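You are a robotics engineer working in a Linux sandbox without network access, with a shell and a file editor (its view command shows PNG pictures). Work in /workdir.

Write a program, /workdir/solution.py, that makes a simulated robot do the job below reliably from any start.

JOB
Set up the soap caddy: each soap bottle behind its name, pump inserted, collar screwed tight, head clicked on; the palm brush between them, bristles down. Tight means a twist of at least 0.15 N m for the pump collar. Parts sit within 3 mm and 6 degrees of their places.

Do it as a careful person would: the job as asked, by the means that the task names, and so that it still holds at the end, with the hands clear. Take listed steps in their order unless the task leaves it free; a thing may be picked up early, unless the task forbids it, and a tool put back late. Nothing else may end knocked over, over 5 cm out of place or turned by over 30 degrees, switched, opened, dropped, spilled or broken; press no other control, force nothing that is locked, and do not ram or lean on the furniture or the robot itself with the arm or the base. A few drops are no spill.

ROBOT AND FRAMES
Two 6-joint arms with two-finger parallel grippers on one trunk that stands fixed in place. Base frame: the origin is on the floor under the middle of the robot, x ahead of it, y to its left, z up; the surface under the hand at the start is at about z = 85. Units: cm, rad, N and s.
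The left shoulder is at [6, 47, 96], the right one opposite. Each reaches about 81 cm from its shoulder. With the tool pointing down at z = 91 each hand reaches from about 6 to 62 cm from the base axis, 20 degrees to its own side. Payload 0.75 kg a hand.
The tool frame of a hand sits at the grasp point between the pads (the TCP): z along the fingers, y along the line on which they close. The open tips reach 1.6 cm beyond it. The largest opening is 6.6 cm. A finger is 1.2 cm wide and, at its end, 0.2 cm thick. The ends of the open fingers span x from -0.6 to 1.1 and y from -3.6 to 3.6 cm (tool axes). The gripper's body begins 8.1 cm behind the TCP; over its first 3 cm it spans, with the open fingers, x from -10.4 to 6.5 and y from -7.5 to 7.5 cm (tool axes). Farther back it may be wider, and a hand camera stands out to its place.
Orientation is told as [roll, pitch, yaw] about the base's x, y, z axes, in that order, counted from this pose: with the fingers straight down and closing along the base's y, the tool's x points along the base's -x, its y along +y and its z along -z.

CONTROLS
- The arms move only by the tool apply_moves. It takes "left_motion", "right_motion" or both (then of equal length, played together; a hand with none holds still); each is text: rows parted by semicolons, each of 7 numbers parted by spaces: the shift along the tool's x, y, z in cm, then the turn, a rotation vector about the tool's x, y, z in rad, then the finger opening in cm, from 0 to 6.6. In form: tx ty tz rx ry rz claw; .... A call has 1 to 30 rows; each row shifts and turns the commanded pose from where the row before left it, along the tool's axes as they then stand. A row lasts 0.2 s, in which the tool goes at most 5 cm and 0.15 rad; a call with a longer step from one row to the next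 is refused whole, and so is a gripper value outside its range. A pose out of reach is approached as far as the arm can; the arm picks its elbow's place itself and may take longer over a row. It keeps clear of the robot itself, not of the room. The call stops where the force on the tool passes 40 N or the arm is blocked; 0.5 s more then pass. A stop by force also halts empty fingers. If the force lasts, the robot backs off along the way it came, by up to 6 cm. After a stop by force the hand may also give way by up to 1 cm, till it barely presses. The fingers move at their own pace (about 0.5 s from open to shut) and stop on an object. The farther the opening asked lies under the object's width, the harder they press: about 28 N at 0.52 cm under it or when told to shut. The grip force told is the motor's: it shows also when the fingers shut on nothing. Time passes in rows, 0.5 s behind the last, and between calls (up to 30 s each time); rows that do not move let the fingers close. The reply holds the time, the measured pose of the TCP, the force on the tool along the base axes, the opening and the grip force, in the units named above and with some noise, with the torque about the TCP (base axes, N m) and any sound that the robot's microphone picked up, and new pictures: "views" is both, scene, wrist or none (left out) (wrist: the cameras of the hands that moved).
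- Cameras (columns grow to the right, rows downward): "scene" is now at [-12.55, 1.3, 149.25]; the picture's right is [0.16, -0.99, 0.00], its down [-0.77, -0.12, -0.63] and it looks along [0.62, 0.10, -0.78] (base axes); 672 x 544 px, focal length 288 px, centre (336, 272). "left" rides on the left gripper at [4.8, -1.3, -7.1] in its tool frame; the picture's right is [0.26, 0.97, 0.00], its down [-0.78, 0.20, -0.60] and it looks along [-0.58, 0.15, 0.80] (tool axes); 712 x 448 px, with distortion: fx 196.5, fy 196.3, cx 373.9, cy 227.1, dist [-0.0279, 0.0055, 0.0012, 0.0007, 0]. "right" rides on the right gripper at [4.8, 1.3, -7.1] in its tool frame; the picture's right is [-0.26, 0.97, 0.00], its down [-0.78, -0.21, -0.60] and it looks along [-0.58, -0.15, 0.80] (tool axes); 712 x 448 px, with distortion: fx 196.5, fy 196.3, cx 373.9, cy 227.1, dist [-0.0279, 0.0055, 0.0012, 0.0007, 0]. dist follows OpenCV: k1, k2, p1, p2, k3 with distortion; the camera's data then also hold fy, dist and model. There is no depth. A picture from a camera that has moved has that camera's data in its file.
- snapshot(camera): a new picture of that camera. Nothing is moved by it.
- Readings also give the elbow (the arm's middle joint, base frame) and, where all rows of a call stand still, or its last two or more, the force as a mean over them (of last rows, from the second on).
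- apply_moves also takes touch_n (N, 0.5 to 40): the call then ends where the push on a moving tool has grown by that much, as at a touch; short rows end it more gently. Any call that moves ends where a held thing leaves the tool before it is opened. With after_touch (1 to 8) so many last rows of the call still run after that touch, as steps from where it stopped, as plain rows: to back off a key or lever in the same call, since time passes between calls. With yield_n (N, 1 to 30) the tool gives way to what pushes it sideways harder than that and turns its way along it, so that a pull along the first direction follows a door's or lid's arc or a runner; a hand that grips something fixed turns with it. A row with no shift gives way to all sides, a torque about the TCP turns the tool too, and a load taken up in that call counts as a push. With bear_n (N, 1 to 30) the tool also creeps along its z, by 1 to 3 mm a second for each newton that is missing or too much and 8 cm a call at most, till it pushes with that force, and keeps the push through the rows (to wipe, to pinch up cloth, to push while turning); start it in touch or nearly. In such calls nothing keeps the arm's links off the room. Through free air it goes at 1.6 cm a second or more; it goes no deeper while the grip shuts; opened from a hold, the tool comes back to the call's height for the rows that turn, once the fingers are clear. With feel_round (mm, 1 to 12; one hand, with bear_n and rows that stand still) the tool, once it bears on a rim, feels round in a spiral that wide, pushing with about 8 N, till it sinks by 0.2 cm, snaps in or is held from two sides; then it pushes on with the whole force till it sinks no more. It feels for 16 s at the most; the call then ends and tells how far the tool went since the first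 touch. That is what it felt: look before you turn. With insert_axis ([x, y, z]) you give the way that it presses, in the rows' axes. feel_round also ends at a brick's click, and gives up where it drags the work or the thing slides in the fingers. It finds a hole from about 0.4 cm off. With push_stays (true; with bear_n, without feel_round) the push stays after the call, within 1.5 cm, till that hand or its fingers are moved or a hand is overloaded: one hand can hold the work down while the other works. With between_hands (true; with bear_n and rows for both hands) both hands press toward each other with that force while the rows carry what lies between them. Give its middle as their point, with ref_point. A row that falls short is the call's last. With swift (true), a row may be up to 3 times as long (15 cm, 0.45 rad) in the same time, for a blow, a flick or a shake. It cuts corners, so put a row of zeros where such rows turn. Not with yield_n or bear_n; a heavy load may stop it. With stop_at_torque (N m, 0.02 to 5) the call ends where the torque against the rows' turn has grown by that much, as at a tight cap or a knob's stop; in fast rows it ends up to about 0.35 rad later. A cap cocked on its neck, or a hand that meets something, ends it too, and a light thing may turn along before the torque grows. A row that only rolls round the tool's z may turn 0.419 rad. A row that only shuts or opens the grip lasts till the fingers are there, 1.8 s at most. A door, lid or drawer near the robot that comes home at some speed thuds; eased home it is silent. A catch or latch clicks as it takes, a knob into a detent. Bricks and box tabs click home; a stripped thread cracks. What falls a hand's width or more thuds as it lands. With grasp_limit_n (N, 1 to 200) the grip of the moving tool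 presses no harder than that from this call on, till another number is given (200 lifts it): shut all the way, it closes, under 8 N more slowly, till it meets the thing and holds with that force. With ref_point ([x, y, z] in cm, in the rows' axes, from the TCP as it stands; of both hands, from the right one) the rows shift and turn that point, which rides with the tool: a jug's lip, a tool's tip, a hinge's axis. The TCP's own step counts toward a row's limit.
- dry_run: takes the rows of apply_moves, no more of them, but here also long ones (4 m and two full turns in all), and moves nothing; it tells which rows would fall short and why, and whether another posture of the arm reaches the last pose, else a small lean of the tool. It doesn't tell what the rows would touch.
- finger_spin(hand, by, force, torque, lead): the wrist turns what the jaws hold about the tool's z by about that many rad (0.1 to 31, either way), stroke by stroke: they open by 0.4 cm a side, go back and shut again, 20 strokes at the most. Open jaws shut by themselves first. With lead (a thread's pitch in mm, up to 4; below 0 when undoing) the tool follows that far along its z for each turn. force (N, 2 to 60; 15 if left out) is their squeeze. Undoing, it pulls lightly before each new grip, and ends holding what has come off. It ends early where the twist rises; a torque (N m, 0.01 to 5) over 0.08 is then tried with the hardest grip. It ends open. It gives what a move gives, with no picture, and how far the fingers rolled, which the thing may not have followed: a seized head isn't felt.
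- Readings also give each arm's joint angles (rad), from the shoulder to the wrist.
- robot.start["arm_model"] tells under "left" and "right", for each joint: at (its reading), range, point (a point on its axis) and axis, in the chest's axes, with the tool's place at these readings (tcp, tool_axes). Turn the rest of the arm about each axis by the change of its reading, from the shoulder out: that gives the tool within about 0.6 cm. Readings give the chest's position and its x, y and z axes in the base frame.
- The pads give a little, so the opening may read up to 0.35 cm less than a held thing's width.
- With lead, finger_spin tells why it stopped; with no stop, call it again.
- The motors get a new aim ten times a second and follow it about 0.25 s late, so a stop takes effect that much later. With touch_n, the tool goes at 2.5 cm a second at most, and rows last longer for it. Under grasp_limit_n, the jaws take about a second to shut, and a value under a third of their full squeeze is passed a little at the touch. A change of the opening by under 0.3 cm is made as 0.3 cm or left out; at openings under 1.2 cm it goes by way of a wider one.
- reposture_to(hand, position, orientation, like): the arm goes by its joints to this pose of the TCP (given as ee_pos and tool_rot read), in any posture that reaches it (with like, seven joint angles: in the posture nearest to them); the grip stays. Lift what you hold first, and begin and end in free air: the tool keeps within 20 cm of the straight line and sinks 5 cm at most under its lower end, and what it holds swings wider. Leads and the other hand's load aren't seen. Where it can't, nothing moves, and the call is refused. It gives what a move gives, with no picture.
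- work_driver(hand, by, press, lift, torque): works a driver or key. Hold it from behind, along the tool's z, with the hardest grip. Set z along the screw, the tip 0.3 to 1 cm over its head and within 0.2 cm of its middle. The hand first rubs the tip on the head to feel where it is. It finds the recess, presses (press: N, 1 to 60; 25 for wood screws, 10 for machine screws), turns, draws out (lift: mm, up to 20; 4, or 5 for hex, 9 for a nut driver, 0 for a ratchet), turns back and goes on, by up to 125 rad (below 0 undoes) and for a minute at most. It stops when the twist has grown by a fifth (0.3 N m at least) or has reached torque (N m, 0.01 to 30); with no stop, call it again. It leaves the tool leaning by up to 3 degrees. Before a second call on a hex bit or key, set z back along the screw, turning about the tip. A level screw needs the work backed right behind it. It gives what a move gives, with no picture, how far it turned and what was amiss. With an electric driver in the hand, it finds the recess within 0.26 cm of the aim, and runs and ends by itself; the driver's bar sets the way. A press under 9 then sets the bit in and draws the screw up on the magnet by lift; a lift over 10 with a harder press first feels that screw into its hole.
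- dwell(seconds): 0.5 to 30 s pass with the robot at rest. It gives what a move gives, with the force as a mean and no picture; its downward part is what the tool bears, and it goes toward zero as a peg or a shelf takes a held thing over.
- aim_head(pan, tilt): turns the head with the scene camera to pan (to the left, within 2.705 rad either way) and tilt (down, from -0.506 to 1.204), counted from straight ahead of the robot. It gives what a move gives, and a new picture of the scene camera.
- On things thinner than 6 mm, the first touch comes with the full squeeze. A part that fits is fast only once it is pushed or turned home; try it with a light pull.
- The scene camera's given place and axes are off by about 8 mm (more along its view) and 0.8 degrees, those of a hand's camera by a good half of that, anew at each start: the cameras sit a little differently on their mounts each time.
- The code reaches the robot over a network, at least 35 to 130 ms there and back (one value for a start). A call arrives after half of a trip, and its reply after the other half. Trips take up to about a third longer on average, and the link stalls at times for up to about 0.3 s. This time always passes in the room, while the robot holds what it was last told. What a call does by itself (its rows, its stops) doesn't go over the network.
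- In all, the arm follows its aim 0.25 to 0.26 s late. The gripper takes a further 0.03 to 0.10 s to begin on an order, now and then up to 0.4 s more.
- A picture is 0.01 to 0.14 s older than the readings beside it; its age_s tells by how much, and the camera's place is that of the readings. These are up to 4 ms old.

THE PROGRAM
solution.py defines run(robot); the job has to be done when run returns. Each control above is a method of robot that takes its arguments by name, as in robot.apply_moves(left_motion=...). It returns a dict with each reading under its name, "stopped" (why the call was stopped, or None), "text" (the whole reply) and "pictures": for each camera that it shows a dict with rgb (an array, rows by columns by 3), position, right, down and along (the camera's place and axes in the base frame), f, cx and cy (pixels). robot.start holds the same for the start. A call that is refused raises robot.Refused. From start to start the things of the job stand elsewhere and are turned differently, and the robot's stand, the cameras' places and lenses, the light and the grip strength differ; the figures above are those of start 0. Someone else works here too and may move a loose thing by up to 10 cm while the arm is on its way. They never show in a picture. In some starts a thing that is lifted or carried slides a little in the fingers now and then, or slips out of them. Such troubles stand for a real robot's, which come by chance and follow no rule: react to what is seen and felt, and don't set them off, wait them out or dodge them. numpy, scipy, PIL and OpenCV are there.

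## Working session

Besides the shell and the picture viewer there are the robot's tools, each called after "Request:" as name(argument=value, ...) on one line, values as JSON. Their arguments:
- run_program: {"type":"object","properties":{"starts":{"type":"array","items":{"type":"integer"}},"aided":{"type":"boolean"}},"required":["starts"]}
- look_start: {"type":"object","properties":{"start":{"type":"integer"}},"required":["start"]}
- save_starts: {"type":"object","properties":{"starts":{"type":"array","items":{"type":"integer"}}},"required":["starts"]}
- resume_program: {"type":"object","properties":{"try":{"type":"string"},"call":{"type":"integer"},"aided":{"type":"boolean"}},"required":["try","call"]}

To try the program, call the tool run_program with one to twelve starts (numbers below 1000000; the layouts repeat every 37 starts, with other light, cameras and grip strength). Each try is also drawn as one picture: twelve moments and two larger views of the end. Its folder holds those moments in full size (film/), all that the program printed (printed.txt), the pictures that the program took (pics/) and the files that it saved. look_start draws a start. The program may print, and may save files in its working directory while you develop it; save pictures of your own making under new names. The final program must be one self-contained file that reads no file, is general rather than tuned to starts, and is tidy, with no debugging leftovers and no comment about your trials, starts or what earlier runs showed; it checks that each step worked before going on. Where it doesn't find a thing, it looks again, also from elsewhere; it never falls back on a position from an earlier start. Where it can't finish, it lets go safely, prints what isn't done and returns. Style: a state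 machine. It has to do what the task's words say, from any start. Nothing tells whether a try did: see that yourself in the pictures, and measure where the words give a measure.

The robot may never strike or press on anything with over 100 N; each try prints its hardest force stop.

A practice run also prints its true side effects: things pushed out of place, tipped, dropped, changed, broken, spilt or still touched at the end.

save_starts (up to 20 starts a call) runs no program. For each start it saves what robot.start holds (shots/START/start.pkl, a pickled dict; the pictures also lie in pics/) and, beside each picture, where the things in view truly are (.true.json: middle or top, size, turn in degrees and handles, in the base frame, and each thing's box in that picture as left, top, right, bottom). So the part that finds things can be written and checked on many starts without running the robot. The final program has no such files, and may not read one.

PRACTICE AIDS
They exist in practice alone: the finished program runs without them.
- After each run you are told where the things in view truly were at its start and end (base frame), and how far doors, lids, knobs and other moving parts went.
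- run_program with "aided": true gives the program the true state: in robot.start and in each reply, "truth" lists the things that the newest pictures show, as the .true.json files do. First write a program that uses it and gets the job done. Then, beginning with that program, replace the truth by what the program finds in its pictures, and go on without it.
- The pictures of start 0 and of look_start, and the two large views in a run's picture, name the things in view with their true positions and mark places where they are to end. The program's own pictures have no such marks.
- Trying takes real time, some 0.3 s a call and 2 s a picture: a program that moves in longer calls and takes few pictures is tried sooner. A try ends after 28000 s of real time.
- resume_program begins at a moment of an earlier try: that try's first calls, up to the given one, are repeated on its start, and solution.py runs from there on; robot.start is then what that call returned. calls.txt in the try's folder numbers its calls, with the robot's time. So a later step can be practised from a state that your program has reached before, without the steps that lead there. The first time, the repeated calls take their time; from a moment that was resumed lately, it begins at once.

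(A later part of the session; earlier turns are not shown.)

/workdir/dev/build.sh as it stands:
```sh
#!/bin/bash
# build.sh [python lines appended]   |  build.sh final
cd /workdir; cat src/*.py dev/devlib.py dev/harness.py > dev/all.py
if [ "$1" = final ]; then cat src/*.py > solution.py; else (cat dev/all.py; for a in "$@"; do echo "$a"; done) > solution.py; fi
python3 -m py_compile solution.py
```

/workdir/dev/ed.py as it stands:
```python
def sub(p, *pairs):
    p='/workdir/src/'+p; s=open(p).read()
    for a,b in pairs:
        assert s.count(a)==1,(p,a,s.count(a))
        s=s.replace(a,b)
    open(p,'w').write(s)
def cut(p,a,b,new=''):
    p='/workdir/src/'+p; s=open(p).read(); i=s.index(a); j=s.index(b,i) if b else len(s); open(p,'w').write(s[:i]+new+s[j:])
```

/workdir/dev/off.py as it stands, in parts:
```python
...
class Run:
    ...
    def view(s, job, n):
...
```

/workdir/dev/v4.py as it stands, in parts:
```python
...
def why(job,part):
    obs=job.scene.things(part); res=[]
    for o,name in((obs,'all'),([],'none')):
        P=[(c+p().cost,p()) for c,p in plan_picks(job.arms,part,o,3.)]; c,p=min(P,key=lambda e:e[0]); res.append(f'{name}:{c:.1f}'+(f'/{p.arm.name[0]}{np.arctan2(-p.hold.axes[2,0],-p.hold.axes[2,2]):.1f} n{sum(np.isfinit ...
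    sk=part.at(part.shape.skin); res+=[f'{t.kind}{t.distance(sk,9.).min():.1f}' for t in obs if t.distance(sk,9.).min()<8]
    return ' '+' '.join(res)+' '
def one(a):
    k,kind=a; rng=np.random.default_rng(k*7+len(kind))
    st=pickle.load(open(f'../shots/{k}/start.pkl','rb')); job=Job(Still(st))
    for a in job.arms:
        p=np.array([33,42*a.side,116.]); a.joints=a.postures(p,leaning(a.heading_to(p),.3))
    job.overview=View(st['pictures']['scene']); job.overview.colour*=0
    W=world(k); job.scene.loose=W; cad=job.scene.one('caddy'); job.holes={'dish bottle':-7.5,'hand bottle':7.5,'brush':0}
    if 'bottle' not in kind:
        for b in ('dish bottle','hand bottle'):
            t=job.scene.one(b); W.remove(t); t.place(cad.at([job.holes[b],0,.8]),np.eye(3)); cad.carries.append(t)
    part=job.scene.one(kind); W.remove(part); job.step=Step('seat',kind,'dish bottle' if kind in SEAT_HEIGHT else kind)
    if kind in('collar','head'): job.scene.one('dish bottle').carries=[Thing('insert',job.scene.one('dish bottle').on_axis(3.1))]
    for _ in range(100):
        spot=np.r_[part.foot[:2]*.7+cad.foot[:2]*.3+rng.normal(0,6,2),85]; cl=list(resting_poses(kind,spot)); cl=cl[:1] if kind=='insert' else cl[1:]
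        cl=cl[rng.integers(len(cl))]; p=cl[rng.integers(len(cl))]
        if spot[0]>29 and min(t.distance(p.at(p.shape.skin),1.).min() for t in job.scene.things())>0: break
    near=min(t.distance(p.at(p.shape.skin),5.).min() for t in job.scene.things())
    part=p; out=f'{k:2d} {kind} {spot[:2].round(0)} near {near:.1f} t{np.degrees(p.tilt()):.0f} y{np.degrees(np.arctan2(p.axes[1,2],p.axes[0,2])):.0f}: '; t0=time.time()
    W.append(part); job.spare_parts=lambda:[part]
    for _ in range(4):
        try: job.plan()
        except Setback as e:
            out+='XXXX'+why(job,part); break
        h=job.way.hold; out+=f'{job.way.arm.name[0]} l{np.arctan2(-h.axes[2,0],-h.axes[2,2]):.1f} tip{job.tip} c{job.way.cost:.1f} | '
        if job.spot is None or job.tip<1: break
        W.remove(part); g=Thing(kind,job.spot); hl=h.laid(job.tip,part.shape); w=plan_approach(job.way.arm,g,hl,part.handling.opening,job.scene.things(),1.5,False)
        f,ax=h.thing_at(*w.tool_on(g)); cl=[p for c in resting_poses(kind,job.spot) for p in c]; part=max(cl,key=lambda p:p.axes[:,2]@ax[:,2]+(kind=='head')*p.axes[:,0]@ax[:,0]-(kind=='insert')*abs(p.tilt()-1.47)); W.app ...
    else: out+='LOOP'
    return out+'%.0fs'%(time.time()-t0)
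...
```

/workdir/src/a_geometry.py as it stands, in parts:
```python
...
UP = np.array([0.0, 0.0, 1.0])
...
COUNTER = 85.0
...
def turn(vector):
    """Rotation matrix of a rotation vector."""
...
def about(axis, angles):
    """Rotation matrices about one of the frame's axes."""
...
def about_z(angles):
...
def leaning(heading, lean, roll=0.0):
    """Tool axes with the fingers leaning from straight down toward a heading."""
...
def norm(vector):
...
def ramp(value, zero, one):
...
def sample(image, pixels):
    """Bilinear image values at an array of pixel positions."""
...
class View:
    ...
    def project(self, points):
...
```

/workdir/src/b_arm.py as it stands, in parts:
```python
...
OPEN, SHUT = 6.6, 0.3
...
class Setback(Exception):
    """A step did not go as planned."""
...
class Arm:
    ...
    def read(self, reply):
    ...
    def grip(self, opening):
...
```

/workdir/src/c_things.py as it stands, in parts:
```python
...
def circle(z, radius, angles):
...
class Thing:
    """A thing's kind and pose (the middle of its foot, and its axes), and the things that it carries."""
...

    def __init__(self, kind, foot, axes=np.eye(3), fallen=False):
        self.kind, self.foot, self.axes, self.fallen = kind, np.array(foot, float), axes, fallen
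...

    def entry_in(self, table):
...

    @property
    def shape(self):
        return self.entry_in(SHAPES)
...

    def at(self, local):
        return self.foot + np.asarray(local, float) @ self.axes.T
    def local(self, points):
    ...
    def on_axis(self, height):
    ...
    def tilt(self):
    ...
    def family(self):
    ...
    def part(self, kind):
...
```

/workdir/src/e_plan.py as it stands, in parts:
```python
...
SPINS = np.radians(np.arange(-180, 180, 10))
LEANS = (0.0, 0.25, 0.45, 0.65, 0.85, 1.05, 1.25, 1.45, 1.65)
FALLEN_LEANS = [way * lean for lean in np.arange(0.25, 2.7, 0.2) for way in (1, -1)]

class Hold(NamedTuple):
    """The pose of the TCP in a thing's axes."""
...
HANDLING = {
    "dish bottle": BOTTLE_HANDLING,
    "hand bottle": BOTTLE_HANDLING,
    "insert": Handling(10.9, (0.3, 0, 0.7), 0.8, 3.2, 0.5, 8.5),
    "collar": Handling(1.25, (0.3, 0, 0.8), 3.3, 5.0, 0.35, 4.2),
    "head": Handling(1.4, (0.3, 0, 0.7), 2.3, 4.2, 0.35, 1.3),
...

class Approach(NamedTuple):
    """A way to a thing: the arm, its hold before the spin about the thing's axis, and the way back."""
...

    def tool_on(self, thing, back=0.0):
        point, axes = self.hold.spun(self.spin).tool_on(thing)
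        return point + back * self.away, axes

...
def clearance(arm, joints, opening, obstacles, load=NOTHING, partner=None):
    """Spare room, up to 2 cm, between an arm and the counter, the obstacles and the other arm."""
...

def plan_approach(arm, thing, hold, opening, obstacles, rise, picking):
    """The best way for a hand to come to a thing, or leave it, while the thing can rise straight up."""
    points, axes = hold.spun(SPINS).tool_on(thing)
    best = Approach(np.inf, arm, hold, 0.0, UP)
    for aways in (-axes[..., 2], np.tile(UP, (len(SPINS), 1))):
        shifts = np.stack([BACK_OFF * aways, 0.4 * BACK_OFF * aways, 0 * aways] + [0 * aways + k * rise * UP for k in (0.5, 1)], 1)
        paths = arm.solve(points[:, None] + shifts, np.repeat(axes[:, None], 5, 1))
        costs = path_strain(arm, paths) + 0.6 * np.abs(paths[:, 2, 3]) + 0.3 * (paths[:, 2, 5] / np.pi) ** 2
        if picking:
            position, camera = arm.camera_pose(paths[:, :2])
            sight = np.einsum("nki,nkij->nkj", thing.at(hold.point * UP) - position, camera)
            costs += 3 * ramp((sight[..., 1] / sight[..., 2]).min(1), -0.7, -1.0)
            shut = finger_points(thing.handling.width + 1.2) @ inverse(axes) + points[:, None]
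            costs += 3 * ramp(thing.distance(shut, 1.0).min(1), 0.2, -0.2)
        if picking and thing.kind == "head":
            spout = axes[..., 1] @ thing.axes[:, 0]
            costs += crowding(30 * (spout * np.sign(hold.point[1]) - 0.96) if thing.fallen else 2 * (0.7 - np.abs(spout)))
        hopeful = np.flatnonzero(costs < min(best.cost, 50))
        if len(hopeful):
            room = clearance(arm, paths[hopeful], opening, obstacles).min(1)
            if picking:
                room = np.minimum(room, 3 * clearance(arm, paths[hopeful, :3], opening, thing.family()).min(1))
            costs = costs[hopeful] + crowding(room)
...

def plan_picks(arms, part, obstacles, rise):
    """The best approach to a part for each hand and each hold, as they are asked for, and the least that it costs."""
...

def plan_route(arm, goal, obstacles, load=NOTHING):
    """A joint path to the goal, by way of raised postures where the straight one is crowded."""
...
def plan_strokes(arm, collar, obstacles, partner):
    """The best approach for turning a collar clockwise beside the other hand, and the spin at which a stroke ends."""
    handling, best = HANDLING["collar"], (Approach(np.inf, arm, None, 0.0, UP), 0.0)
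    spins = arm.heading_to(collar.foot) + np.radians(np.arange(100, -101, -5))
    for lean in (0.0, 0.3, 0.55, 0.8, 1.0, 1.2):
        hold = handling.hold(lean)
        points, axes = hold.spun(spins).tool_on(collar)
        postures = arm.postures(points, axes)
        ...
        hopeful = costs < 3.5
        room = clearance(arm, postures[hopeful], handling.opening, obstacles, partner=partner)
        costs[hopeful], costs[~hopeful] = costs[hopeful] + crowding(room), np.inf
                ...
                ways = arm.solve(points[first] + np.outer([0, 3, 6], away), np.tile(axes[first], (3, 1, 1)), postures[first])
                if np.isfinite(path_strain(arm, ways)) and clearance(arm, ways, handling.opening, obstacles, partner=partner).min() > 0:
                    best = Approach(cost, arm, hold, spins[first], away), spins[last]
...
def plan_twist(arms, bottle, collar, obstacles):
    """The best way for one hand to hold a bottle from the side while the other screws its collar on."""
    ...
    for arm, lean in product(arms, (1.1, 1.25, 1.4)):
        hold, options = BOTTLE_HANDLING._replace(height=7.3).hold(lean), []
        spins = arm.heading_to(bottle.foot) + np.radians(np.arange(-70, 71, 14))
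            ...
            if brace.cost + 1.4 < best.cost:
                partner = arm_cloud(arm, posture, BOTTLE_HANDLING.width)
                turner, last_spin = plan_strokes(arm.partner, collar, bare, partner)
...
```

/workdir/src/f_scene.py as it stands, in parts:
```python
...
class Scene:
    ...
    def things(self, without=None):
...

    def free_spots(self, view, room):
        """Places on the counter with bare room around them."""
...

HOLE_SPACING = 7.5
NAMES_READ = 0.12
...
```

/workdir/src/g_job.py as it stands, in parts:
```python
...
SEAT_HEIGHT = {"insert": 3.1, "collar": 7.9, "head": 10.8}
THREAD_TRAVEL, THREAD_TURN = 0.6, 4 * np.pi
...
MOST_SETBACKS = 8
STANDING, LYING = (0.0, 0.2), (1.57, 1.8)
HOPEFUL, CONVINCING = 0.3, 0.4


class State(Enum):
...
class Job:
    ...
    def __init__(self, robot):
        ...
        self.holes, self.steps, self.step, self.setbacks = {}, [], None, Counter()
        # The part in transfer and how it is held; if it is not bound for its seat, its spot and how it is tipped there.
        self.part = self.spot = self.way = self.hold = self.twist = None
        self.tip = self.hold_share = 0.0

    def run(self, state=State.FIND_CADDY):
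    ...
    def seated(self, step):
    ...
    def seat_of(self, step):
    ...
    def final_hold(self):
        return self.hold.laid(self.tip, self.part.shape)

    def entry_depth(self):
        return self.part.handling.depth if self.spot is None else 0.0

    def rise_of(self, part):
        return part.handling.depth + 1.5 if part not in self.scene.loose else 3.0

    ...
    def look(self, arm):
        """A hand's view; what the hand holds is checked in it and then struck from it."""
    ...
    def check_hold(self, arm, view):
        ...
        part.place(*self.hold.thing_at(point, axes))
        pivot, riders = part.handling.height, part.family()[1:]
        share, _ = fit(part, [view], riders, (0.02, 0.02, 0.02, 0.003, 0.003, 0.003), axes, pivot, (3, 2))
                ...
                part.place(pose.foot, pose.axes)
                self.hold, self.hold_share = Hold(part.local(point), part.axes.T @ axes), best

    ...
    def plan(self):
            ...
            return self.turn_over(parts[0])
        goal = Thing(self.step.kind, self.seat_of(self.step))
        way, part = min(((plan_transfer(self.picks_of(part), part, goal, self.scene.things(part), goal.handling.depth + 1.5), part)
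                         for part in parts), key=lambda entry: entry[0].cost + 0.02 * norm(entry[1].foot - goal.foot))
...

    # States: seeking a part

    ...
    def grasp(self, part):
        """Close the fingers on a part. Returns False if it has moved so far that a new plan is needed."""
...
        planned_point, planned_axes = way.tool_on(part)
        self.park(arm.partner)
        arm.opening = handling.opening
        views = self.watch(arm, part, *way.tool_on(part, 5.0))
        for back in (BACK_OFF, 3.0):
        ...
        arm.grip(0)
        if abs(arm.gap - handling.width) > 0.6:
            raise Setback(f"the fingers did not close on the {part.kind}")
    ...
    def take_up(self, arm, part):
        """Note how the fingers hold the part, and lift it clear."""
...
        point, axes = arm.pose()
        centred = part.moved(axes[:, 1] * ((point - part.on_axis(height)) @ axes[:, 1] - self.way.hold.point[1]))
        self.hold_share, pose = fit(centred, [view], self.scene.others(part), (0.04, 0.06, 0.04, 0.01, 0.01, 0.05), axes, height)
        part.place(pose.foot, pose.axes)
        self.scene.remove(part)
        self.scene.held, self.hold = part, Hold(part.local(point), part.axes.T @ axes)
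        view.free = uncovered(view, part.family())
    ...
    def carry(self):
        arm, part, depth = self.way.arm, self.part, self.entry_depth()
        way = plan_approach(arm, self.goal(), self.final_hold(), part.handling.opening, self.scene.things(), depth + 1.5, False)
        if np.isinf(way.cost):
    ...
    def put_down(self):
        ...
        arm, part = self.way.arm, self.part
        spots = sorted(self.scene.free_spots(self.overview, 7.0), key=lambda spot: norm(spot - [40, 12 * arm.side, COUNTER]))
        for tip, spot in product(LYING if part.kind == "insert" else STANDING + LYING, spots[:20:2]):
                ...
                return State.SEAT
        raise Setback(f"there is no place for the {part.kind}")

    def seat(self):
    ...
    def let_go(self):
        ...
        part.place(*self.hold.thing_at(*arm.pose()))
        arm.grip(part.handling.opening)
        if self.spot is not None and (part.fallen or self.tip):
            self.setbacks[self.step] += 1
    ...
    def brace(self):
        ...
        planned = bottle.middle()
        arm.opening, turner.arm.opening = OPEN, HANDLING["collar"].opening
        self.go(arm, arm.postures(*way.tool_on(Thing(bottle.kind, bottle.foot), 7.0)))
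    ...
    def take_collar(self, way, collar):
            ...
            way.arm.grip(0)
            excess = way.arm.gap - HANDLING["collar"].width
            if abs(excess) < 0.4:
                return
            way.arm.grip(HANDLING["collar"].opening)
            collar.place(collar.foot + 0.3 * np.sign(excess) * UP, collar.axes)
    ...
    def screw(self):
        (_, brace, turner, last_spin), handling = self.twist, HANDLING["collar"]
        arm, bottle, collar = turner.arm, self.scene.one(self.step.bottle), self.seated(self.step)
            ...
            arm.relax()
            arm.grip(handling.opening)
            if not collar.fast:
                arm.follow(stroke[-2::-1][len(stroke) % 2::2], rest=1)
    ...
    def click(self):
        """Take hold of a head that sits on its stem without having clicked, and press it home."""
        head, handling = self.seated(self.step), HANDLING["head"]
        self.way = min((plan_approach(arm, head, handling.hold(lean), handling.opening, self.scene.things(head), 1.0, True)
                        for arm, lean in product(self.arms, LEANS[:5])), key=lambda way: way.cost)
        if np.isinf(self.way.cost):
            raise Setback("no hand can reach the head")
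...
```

```bash
cd /workdir && python3 - <<'E'
import sys; sys.path.insert(0,'dev')
from ed import *
cut('e_plan.py','class Hold(NamedTuple):','class Approach(','''class Grip(NamedTuple):
    """Where and how the fingers take a part."""
    height: float   # of the gripped point on the part's axis
    pad: tuple      # where that point lies in the tool's axes
    width: float    # the opening read while the part is held
    opening: float  # the opening with which the fingers come and go
    lean: float     # the best angle between the tool and the part's axis; None to pinch the part's end faces

    def hold(self, lean):
        axes = leaning(0, lean) if self.lean else about(0, np.sign(lean) * np.pi / 2)
        return Hold(self, self.height * UP - axes @ self.pad, axes)

    def leans(self, fallen):
        """The leans that are worth trying, each with its cost."""
        if not self.lean:
            return [(0.0, 1), (0.0, -1)]
        return [(1.5 * abs(abs(lean) - self.lean), lean) for lean in (FALLEN_LEANS if fallen else LEANS)]


class Hold(NamedTuple):
    """The pose of the TCP, and the direction of the held thing's top, in the axes of that thing or of its spot."""
    grip: Grip
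    point: np.ndarray
    axes: np.ndarray
    top: np.ndarray = UP

    def spun(self, angles):
        return Hold(self.grip, *(about_z(angles) @ part for part in self[1:]))

    def tipped(self, angle):
        """The axes of the held thing when it is tipped about the line on which the fingers close."""
        return turn(-angle * np.sign(self.axes[2, 0]) * self.axes[:, 1])

    def laid(self, axes, shape):
        """The hold as seen from a spot on which the thing rests with these axes."""
        origin = np.r_[axes[:2, 2] * shape.height / 2, (shape.skin @ axes[2]).min()]
        return Hold(self.grip, axes @ self.point - origin, axes @ self.axes, axes[:, 2])

    def tool_on(self, thing):
        return thing.at(self.point), thing.axes @ self.axes

    def thing_at(self, point, axes):
        return point - axes @ self.axes.T @ self.point, axes @ self.axes.T


BOTTLE_GRIP = Grip(7.8, (0.35, 0, 0.2), 5.0, OPEN, 0.55)
BRACE_GRIP = BOTTLE_GRIP._replace(height=7.3)
COLLAR_GRIP = Grip(1.25, (0.3, 0, 0.8), 3.3, 5.0, 0.35)
FALLEN_BOTTLE_GRIPS = [Grip(height, (0.35, 0, 0.4), 5.0, OPEN, 1.05) for height in (7.0, 4.5, 2.0)] + [
    Grip(10.8, (0.3, 0, 0.6), 2.5, 4.2, 1.05)]
# The first grip of a part is the one with which it can be seated.
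GRIPS = {
    "dish bottle": [BOTTLE_GRIP],
    "hand bottle": [BOTTLE_GRIP],
    "insert": [Grip(10.9, (0.3, 0, 0.7), 0.8, 3.2, 0.5)],
    "collar": [COLLAR_GRIP],
    "head": [Grip(1.4, (0.3, 0, 0.7), 2.3, 4.2, 0.35)],
    "brush": [Grip(6.1, (0.3, 0, 0.5), 3.1, 5.0, 0.8)],
    "fallen dish bottle": FALLEN_BOTTLE_GRIPS,
    "fallen hand bottle": FALLEN_BOTTLE_GRIPS,
    "fallen insert": [Grip(10.6, (0.3, 0, 0.9), 0.9, 2.6, 1.05), Grip(7.0, (0.3, 0, 0.9), 1.3, 2.8, 1.55),
                      Grip(3.5, (0.3, 0, 1.2), 0.6, 2.2, 1.55)],
    "fallen collar": [Grip(0.9, (0.3, 0, 0.9), 3.3, 4.8, 0.85), Grip(0.9, (0.3, 0, 1.2), 1.7, 3.2, None)],
    # A fallen head is turned over between the tip of its spout and its back.
    "fallen head": [Grip(1.55, (0.3, side, 0.9), 4.6, 6.2, 0.85) for side in (1.2, -1.2)] + [Grip(1.1, (0.3, 0, 0.9), 2.1, 3.6, None)],
    "fallen brush": [Grip(6.1, (0.3, 0, 0.6), 3.1, 4.8, 1.05), Grip(2.8, (0.3, 0, 0.5), 4.3, 6.0, 1.25)],
}
# How far a part sinks once it has begun to enter its seat.
DEPTH = {"dish bottle": 2.2, "hand bottle": 2.2, "insert": 8.5, "collar": 4.2, "head": 1.3, "brush": 2.2}


''')
cut('c_things.py','''    @property
    def handling''','    def at(self')
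cut('e_plan.py','def plan_picks(','def plan_route(','''def plan_picks(arms, part, grips, obstacles, rise):
    """For each hand and hold, the hold's cost and a function that works out the best approach to the part."""
    holds = sorted(((cost, grip.hold(lean)) for grip in grips for cost, lean in grip.leans(part.fallen)), key=lambda entry: entry[0])
    return [(cost, cache(partial(plan_approach, arm, part, hold, obstacles, rise, True))) for cost, hold in holds for arm in arms]


def plan_transfer(picks, goal, obstacles, rise, lay=lambda hold: hold):
    """The best of the picks that also lets the same hand put the part at the goal, laid there in a given way."""
    best = Approach(np.inf, None, None, 0.0, UP)
    for cost, pick in picks:
        if cost < best.cost:
            cost += pick().cost
        if cost < best.cost:
            cost += plan_approach(pick().arm, goal, lay(pick().hold), obstacles, rise, False).cost
        if cost < best.cost:
            best = pick()._replace(cost=cost)
    return best


''')
sub('e_plan.py',
('def plan_approach(arm, thing, hold, opening, obstacles, rise, picking):','def plan_approach(arm, thing, hold, obstacles, rise, picking):'),
('''    points, axes = hold.spun(SPINS).tool_on(thing)
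    best = Approach(np.inf, arm, hold, 0.0, UP)
''','''    (points, axes), grip = hold.spun(SPINS).tool_on(thing), hold.grip
    best = Approach(np.inf, arm, hold, 0.0, UP)
'''),
('''(paths[:, 2, 5] / np.pi) ** 2
''','''(paths[:, 2, 5] / np.pi) ** 2
        # What is laid down is easier to take again with its top toward the robot.
        costs += 5 * ramp(hold.spun(SPINS).top[:, 0], 0.0, 0.8)
'''),
('thing.at(hold.point * UP) - position','thing.on_axis(grip.height) - position'),
('thing.handling.width + 1.2','grip.width + 1.2'),
('''        if picking and thing.kind == "head":
''','''        if picking and thing.kind == "head" and grip.lean:
'''),
('30 * (spout * np.sign(hold.point[1]) - 0.96) if thing.fallen else','30 * (-spout * np.sign(grip.pad[1]) - 0.96) if grip.pad[1] else'),
('clearance(arm, paths[hopeful], opening, obstacles)','clearance(arm, paths[hopeful], grip.opening, obstacles)'),
('paths[hopeful, :3], opening, thing.family()','paths[hopeful, :3], grip.opening, thing.family()'),
('''    handling, best = HANDLING["collar"], (Approach(np.inf, arm, None, 0.0, UP), 0.0)
''','''    opening, best = COLLAR_GRIP.opening, (Approach(np.inf, arm, None, 0.0, UP), 0.0)
'''),
('hold = handling.hold(lean)\n        points','hold = COLLAR_GRIP.hold(lean)\n        points'),
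('postures[hopeful], handling.opening,','postures[hopeful], opening,'),
('ways, handling.opening,','ways, opening,'),
('BOTTLE_HANDLING._replace(height=7.3).hold(lean)','BRACE_GRIP.hold(lean)'),
('BOTTLE_HANDLING.width','BRACE_GRIP.width'),
)
cut('f_scene.py','    def free_spots(','HOLE_SPACING = ','''    def free_spots(self, view, room, near):
        """Places on the counter with bare room around them: first those that are roomy and near a point, well apart."""
        spots = np.array(list(product(np.arange(35, 52, 2.5), np.arange(-30, 41, 2.5), [COUNTER])))
        discs = spots[:, None] + np.vstack([circle(0, radius, np.linspace(0, 6.2, 20)) for radius in (0.8, 2.2, 3.6, 5)])
        rooms = cKDTree(np.vstack([thing.at(thing.shape.skin)[:, :2] for thing in self.things()])).query(spots[:, :2])[0]
        bare, chosen = (sample(view.colour, view.project(discs)).max((1, 2)) < 105) & (rooms > room), []
        for spot in spots[bare][np.argsort((np.linalg.norm(spots[:, :2] - near, axis=1) - 2 * np.minimum(rooms, 11))[bare])]:
            if all(norm(spot - other) > 4 for other in chosen):
                chosen.append(spot)
        return chosen


''')
sub('g_job.py',
('STANDING, LYING = (0.0, 0.2), (1.57, 1.8)\n','STANDING, LYING = (0.0, 0.2), (1.57, 1.8)\nWITHIN_REACH = np.array([39.0, 0.0])\n'),
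('its spot and how it is tipped there.','its spot and its axes there.'),
('''        self.tip = self.hold_share = 0.0
''','''        self.attitude, self.hold_share = np.eye(3), 0.0
'''),
('self.hold.laid(self.tip, self.part.shape)','self.hold.laid(self.attitude, self.part.shape)'),
('self.part.handling.depth if self.spot','DEPTH[self.part.kind] if self.spot'),
('return part.handling.depth + 1.5 if part not','return DEPTH[part.kind] + 1.5 if part not'),
('pivot, riders = part.handling.height,','pivot, riders = self.hold.grip.height,'),
('self.hold, self.hold_share = Hold(part.local(point)','self.hold, self.hold_share = Hold(self.hold.grip, part.local(point)'),
('arm, way, handling = self.way.arm, self.way, part.handling','arm, way, grip = self.way.arm, self.way, self.way.hold.grip'),
('''        arm.opening = handling.opening
''','''        arm.opening = grip.opening
'''),
('abs(arm.gap - handling.width) > 0.6','abs(arm.gap - grip.width) > 0.6 or arm.gap < SHUT'),
('view, rise, height = arm.look(), self.rise_of(part), part.handling.height','view, rise, grip = arm.look(), self.rise_of(part), self.way.hold.grip'),
('part.on_axis(height)) @ axes[:, 1] - self.way.hold.point[1]))','part.on_axis(grip.height)) @ axes[:, 1] + grip.pad[1]))'),
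('0.01, 0.01, 0.05), axes, height)','0.01, 0.01, 0.05), axes, grip.height)'),
('self.hold = part, Hold(part.local(point)','self.hold = part, Hold(grip, part.local(point)'),
('self.final_hold(), part.handling.opening,','self.final_hold(),'),
('arm.grip(part.handling.opening)','arm.grip(self.hold.grip.opening)'),
('(part.fallen or self.tip)','(part.fallen or self.attitude[2, 2] < 1)'),
('OPEN, HANDLING["collar"].opening','OPEN, COLLAR_GRIP.opening'),
('BOTTLE_HANDLING.width','BRACE_GRIP.width'),
('HANDLING["collar"].width','COLLAR_GRIP.width'),
('way.arm.grip(HANDLING["collar"].opening)','way.arm.grip(COLLAR_GRIP.opening)'),
('(_, brace, turner, last_spin), handling = self.twist, HANDLING["collar"]','_, brace, turner, last_spin = self.twist'),
('''            arm.grip(handling.opening)
            if not collar''','''            arm.grip(COLLAR_GRIP.opening)
            if not collar'''),
('''        head, handling = self.seated(self.step), HANDLING["head"]
        self.way = min((plan_approach(arm, head, handling.hold(lean), handling.opening, self.scene.things(head), 1.0, True)
                        for arm, lean in product(self.arms, LEANS[:5])), key=lambda way: way.cost)
''','''        head, grip = self.seated(self.step), GRIPS["head"][0]
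        self.way = min((plan_approach(arm, head, grip.hold(lean), self.scene.things(head), 1.0, True)
                        for arm, lean in product(self.arms, LEANS[:5])), key=lambda way: way.cost)
'''),
('''        arm.grip(handling.opening)
        head.place''','''        arm.grip(grip.opening)
        head.place'''),
)
cut('g_job.py','        goal = Thing(self.step.kind, self.seat_of(self.step))\n        way, part','    # States: seeking','''        way, part = min(((self.way_to_seat(part, self.scene.things(part), self.rise_of(part)), part) for part in parts),
                        key=lambda entry: entry[0].cost + 0.02 * norm(entry[1].foot - self.seat_of(self.step)))
        if way.cost < 9:
            return self.begin(part, way)
        if part.fallen:
            return self.turn_over(part)
        return self.set_aside(self.scene.one(self.step.bottle) if part.kind == "insert" else part)

    def begin(self, part, way, spot=None, attitude=np.eye(3)):
        self.part, self.way, self.spot, self.attitude = part, way, spot, attitude
        return State.PICK

    def way_to_seat(self, part, obstacles, rise):
        picks = plan_picks(self.arms, part, part.entry_in(GRIPS)[:1], obstacles, rise)
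        return plan_transfer(picks, Thing(part.kind, self.seat_of(self.step)), obstacles, DEPTH[part.kind] + 1.5)

    def set_aside(self, part):
        """Plan to put a part on a free spot from which the step can be done."""
        obstacles, best = self.scene.things(part), (np.inf, None, None)
        picks = plan_picks(self.arms, part, GRIPS[part.kind], obstacles, self.rise_of(part))
        for spot in self.scene.free_spots(self.overview, 6.5, WITHIN_REACH)[:14]:
            moved = Thing(part.kind, spot)
            if part.kind == self.step.kind:
                onward = self.way_to_seat(moved, obstacles, 3.0)
            else:
                collar = Thing("collar", spot + (SEAT_HEIGHT["insert"] + SEAT_HEIGHT["collar"] - THREAD_TRAVEL) * UP)
                onward = plan_twist(self.arms, moved, collar, obstacles + [moved])
            if onward.cost < best[0]:
                way = plan_transfer(picks, moved, obstacles, 2.0)
                best = min(best, (way.cost + onward.cost, way, spot), key=lambda entry: entry[0])
            if best[0] < 5:
                break
        if best[1] is None:
            raise Setback(f"no hand can bring the {part.kind} to where it is needed")
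        return self.begin(part, *best[1:])

    def turn_over(self, part):
        """Plan to stand a fallen part on a free spot; or else to lay it on its side there, or to bring it there as it lies."""
        spots, others = self.scene.free_spots(self.overview, 5.0 + part.shape.height / 4, WITHIN_REACH)[:6], self.scene.things(part)
        stages = [STANDING] * (part.kind != "insert") + [LYING] * (part.tilt() > 2.3) + [[None]]
        for obstacles in (others, [thing for thing in others if thing.shape.height > 2.5]):
            picks = plan_picks(self.arms, part, part.entry_in(GRIPS), obstacles, 3.0)
            for tips in stages:
                options = []
                for spot, tip in product(spots, tips):
                    attitude = (lambda hold: part.axes) if tip is None else partial(Hold.tipped, angle=tip)
                    way = plan_transfer(picks, Thing(part.kind, spot), others, 2.0, lambda hold: hold.laid(attitude(hold), part.shape))
                    if way.cost < 14:
                        options.append((way.cost + 3 * (tip or 0), way, spot, attitude(way.hold)))
                if options:
                    return self.begin(part, *min(options, key=lambda option: option[0])[1:])
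        raise Setback(f"no hand can take the {part.kind} as it lies")

''')
cut('g_job.py','        spots = sorted(self.scene.free_spots(self.overview, 7.0)','        raise Setback(f"there is no place','''        spots = self.scene.free_spots(self.overview, 7.0, WITHIN_REACH + [0, 12 * arm.side])[:10]
        for tip, spot in product(STANDING * (part.kind != "insert") + LYING, spots):
            hold = self.hold.laid(self.hold.tipped(tip), part.shape)
            way = plan_approach(arm, Thing(part.kind, spot), hold, self.scene.things(), 2.0, False)
            if way.cost < 9:
                self.way, self.spot, self.attitude = way, spot, self.hold.tipped(tip)
                return State.SEAT
''')
s=open('dev/v4.py').read()
s=s.replace("plan_picks(job.arms,part,o,3.)","plan_picks(job.arms,part,part.entry_in(GRIPS),o,3.)").replace("tip{job.tip}","h{h.grip.height} tip{np.arccos(np.clip(job.attitude[2,2],-1,1)):.1f}").replace("job.tip<1","job.attitude[2,2]>.9").replace("h.laid(job.tip,","h.laid(job.attitude,").replace("hl,part.handling.opening,","hl,")
open('dev/v4.py','w').write(s)
E
grep -n "handling\|HANDLING" src/*.py; bash dev/build.sh; cd dev; OMP_NUM_THREADS=1 timeout 570 python3 v4.py 4 collar head insert brush 'dish bottle'
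```

```text
 0 collar [58. 18.] near 5.0 t180 y0: l l2.5 h0.9 tip1.6 c4.9 | l l0.9 h0.9 tip0.2 c1.3 | 5s
 4 collar [36. -9.] near 0.7 t90 y84: l l-0.9 h0.9 tip0.2 c3.0 | 3s
 8 collar [30.  6.] near 3.5 t180 y0: r l2.5 h0.9 tip1.6 c4.8 | r l0.9 h0.9 tip0.2 c1.5 | 6s
12 collar [39.  7.] near 0.7 t180 y0: r l-2.2 h0.9 tip1.6 c5.4 | r l0.9 h0.9 tip0.2 c1.6 | 8s
16 collar [38. 16.] near 5.0 t90 y96: l l0.9 h0.9 tip0.2 c1.5 | 2s
20 collar [36. 14.] near 1.2 t180 y0: l l2.5 h0.9 tip1.6 c7.3 | r l-0.9 h0.9 tip0.2 c1.5 | 6s
24 collar [40. 10.] near 1.6 t90 y-36: l l1.9 h0.9 tip1.6 c2.2 | l l1.7 h0.9 tip1.6 c1.4 | l l1.1 h0.9 tip0.2 c4.4 | 9s
28 collar [42. -4.] near 0.8 t90 y84: l l-0.9 h0.9 tip0.2 c2.9 | 5s
32 collar [36.  6.] near 3.4 t90 y-36: l l1.9 h0.9 tip1.6 c2.2 | l l1.7 h0.9 tip1.6 c1.4 | l l-0.9 h0.9 tip0.2 c5.2 | 12s
36 collar [31. -2.] near 1.6 t180 y0: l l2.5 h0.9 tip1.6 c4.9 | l l0.9 h0.9 tip0.2 c1.5 | 6s
 0 head [47. -8.] near 1.0 t90 y132: l l-0.9 h1.55 tip0.2 c2.5 | 2s
 4 head [ 34. -10.] near 2.6 t180 y-168: l l2.5 h1.55 tip1.6 c5.8 | l l0.9 h1.55 tip0.0 c2.8 | 5s
 8 head [34.  7.] near 3.8 t180 y12: r l2.7 h1.55 tip1.6 c6.5 | r l-0.9 h1.55 tip0.2 c2.5 | 6s
12 head [34.  0.] near 2.3 t180 y-120: r l2.5 h1.55 tip1.6 c6.4 | r l-3.1 h1.1 tip1.6 c0.9 | r l0.9 h1.55 tip0.0 c2.8 | 10s
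16 head [38.  5.] near 5.0 t90 y-24: l l-3.1 h1.1 tip1.6 c0.7 | l l0.9 h1.55 tip0.0 c2.9 | 4s
20 head [40. 14.] near 0.1 t90 y24: XXXX all:inf none:0.2/l-3.1 n21 caddy0.1 dish bottle3.0 insert5.7 hand bottle7.8 collar0.6 collar7.7 head6.1 3s
24 head [34. -4.] near 1.5 t90 y-156: l l-3.1 h1.1 tip1.6 c2.4 | l l0.9 h1.55 tip0.0 c2.8 | 5s
28 head [50. -3.] near 0.8 t90 y0: XXXX all:inf none:0.9/r-3.1 n12 caddy0.8 hand bottle2.1 collar7.6 head1.3 3s
32 head [36.  8.] near 1.8 t90 y108: l l-3.1 h1.1 tip1.6 c1.8 | l l-1.1 h1.55 tip0.2 c5.5 | 4s
36 head [ 40. -12.] near 1.1 t90 y-12: r l-3.1 h1.1 tip1.6 c2.3 | r l0.9 h1.55 tip0.0 c2.7 | 4s
 0 insert [58. -8.] near 0.3 t84 y-96: XXXX all:inf none:0.6/r-1.1 n31 caddy0.3 dish bottle7.0 hand bottle1.2 stand6.3 8s
 4 insert [ 41. -24.] near 0.1 t84 y-96: r l-1.5 h10.6 tip0.0 c3.6 | 1s
 8 insert [ 35. -16.] near 1.0 t84 y-48: r l-1.5 h10.6 tip0.0 c3.1 | 1s
12 insert [49. -8.] near 2.9 t84 y72: r l1.9 h10.6 tip0.0 c4.7 | 1s
16 insert [ 60. -10.] near 2.5 t84 y-36: XXXX all:inf none:2.5/r1.7 n31 caddy3.3 hand bottle4.6 stand2.5 6s
20 insert [42. -2.] near 0.7 t84 y-12: XXXX all:inf none:1.1/r1.7 n77 caddy1.3 hand bottle2.2 brush1.4 stand0.7 11s
24 insert [51. -9.] near 1.7 t84 y96: XXXX all:1.3/r-1.5 n2 none:1.2/r1.7 n52 caddy2.7 hand bottle4.0 stand1.7 9s
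28 insert [ 67. -19.] near 5.0 t84 y84: XXXX all:inf none:3.2/r1.7 n23 stand6.1 5s
32 insert [ 53. -15.] near 2.0 t84 y-36: r l1.5 h10.6 tip0.0 c2.0 | 0s
36 insert [ 48. -19.] near 3.7 t84 y-12: r l1.5 h10.6 tip0.0 c1.5 | 0s
 0 brush [ 63. -13.] near 2.7 t95 y180: XXXX all:3.9/r-1.5 n1 none:0.3/r-1.1 n15 caddy2.7 hand bottle4.0 4s
 4 brush [ 39. -37.] near 3.7 t95 y-36: r l1.1 h6.1 tip0.0 c2.9 | 2s
 8 brush [ 34. -11.] near 1.4 t95 y60: l l1.2 h6.1 tip0.0 c3.5 | 3s
12 brush [49. -9.] near 5.0 t95 y0: r l1.7 h6.1 tip0.2 c4.2 | 4s
16 brush [ 56. -10.] near 0.6 t95 y-144: XXXX all:inf none:0.0/r-1.1 n14 caddy3.6 hand bottle5.7 insert3.4 insert7.7 stand0.6 5s
20 brush [33. -0.] near 3.9 t95 y-48: r l-1.1 h2.8 tip0.2 c1.4 | 6s
24 brush [ 30. -22.] near 5.0 t95 y96: l l-0.9 h6.1 tip0.0 c1.4 | 2s
28 brush [ 50. -17.] near 1.9 t95 y-132: r l-1.1 h6.1 tip0.0 c1.3 | 2s
32 brush [ 38. -15.] near 1.3 t95 y120: l l-1.1 h6.1 tip0.0 c1.3 | 2s
36 brush [ 33. -28.] near 3.4 t95 y12: r l1.5 h6.1 tip0.2 c6.3 | 2s
 0 dish bottle [40. 11.] near 2.4 t90 y-144: l l1.1 h4.5 tip0.0 c0.7 | 5s
 4 dish bottle [38. 13.] near 0.2 t90 y-84: l l1.2 h10.8 tip0.0 c1.1 | 5s
 8 dish bottle [43. 43.] near 5.0 t90 y180: XXXX all:0.3/l-1.2 n57 none:0.3/l-1.2 n57 10s
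12 dish bottle [49. 33.] near 3.2 t90 y-96: l l1.5 h10.8 tip0.0 c2.5 | 4s
16 dish bottle [45. 38.] near 2.1 t90 y72: l l1.5 h7.0 tip0.0 c0.9 | 4s
20 dish bottle [44. 35.] near 2.8 t90 y48: l l0.9 h7.0 tip0.0 c0.9 | 4s
24 dish bottle [39. 13.] near 0.3 t90 y84: l l1.7 h10.8 tip0.0 c4.5 | 5s
28 dish bottle [47. 18.] near 0.1 t90 y-48: l l1.7 h10.8 tip0.0 c3.0 | 3s
32 dish bottle [53. 24.] near 4.8 t90 y-108: l l1.1 h2.0 tip0.2 c1.9 | 8s
36 dish bottle [36. 28.] near 5.0 t90 y84: l l1.2 h7.0 tip0.0 c0.6 | 3s
```

```bash
cd /workdir && python3 - <<'E'
import sys; sys.path.insert(0,'dev')
from ed import *
sub('e_plan.py',
('''    def tool_on(self, thing, back=0.0):
        point, axes = self.hold.spun(self.spin).tool_on(thing)
''','''    def spun_hold(self):
        return self.hold.spun(self.spin)

    def tool_on(self, thing, back=0.0):
        point, axes = self.spun_hold().tool_on(thing)
'''),
('lay(pick().hold)','lay(pick().spun_hold())'))
sub('g_job.py',('attitude(way.hold)','attitude(way.spun_hold())'),
('''        spots, others = self.scene.free_spots(self.overview, 5.0 + part.shape.height / 4, WITHIN_REACH)[:6], self.scene.things(part)
''','''        near = WITHIN_REACH + [0, 0.4 * part.foot[1]]
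        spots, others = self.scene.free_spots(self.overview, 5.0 + part.shape.height / 4, near)[:7], self.scene.things(part)
'''))
s=open('dev/v4.py').read()
s=s.replace("h=job.way.hold; out+=f'{job.way.arm.name[0]} l{np.arctan2(-h.axes[2,0],-h.axes[2,2]):.1f}","h=job.way.spun_hold(); out+=f'{job.way.arm.name[0]} l{np.arctan2(-h.axes[2,0],-h.axes[2,2]):.1f}")
open('dev/v4.py','w').write(s)
E
bash dev/build.sh; cd dev; OMP_NUM_THREADS=1 timeout 570 python3 v4.py 2 collar head insert brush 'dish bottle' > v4.txt; grep -c . v4.txt; grep "XXXX\|LOOP" v4.txt; awk -F'|' '{print NF-1}' v4.txt | sort | uniq -c
```

```text
95
 6 head [48.  3.] near 0.1 t180 y24: XXXX all:inf none:5.0/l-2.7 n9 caddy0.1 hand bottle1.0 head5.8 stand5.4 2s
20 head [40. 14.] near 0.1 t90 y24: XXXX all:inf none:0.2/l-3.1 n21 caddy0.1 dish bottle3.0 insert5.7 hand bottle7.8 collar0.6 collar7.7 head6.1 2s
30 head [53. 13.] near 1.0 t90 y12: XXXX all:inf none:0.5/l-3.1 n11 caddy1.0 dish bottle4.4 insert7.4 hand bottle4.9 2s
 0 insert [58. -8.] near 0.3 t84 y-96: XXXX all:inf none:0.6/r-1.1 n31 caddy0.3 dish bottle7.0 hand bottle1.2 stand6.3 9s
 6 insert [61.  2.] near 1.2 t84 y-108: XXXX all:inf none:1.8/r-0.6 n18 caddy2.1 hand bottle4.0 insert7.7 stand1.2 8s
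16 insert [ 60. -10.] near 2.5 t84 y-36: XXXX all:inf none:2.5/r1.7 n31 caddy3.3 hand bottle4.6 stand2.5 7s
18 insert [55. -3.] near 0.6 t84 y48: XXXX all:inf none:1.5/r1.9 n23 caddy1.3 hand bottle3.2 brush7.2 head6.5 stand0.6 8s
20 insert [42. -2.] near 0.7 t84 y-12: XXXX all:inf none:1.1/r1.7 n77 caddy1.3 hand bottle2.2 brush1.4 stand0.7 12s
24 insert [51. -9.] near 1.7 t84 y96: XXXX all:1.3/r-1.5 n2 none:1.2/r1.7 n52 caddy2.7 hand bottle4.0 stand1.7 11s
28 insert [ 67. -19.] near 5.0 t84 y84: XXXX all:inf none:3.2/r1.7 n23 stand6.1 6s
10 brush [ 54. -17.] near 4.9 t95 y-132: XXXX all:0.3/r-1.5 n15 none:0.1/r-1.2 n23 caddy5.3 hand bottle7.6 insert7.4 stand4.9 6s
16 brush [ 56. -10.] near 0.6 t95 y-144: XXXX all:inf none:0.0/r-1.1 n14 caddy3.6 hand bottle5.7 insert3.4 insert7.7 stand0.6 6s
 8 dish bottle [43. 43.] near 5.0 t90 y180: XXXX all:0.3/l-1.2 n57 none:0.3/l-1.2 n57 9s
     13 0
     55 1
     22 2
      5 3
```

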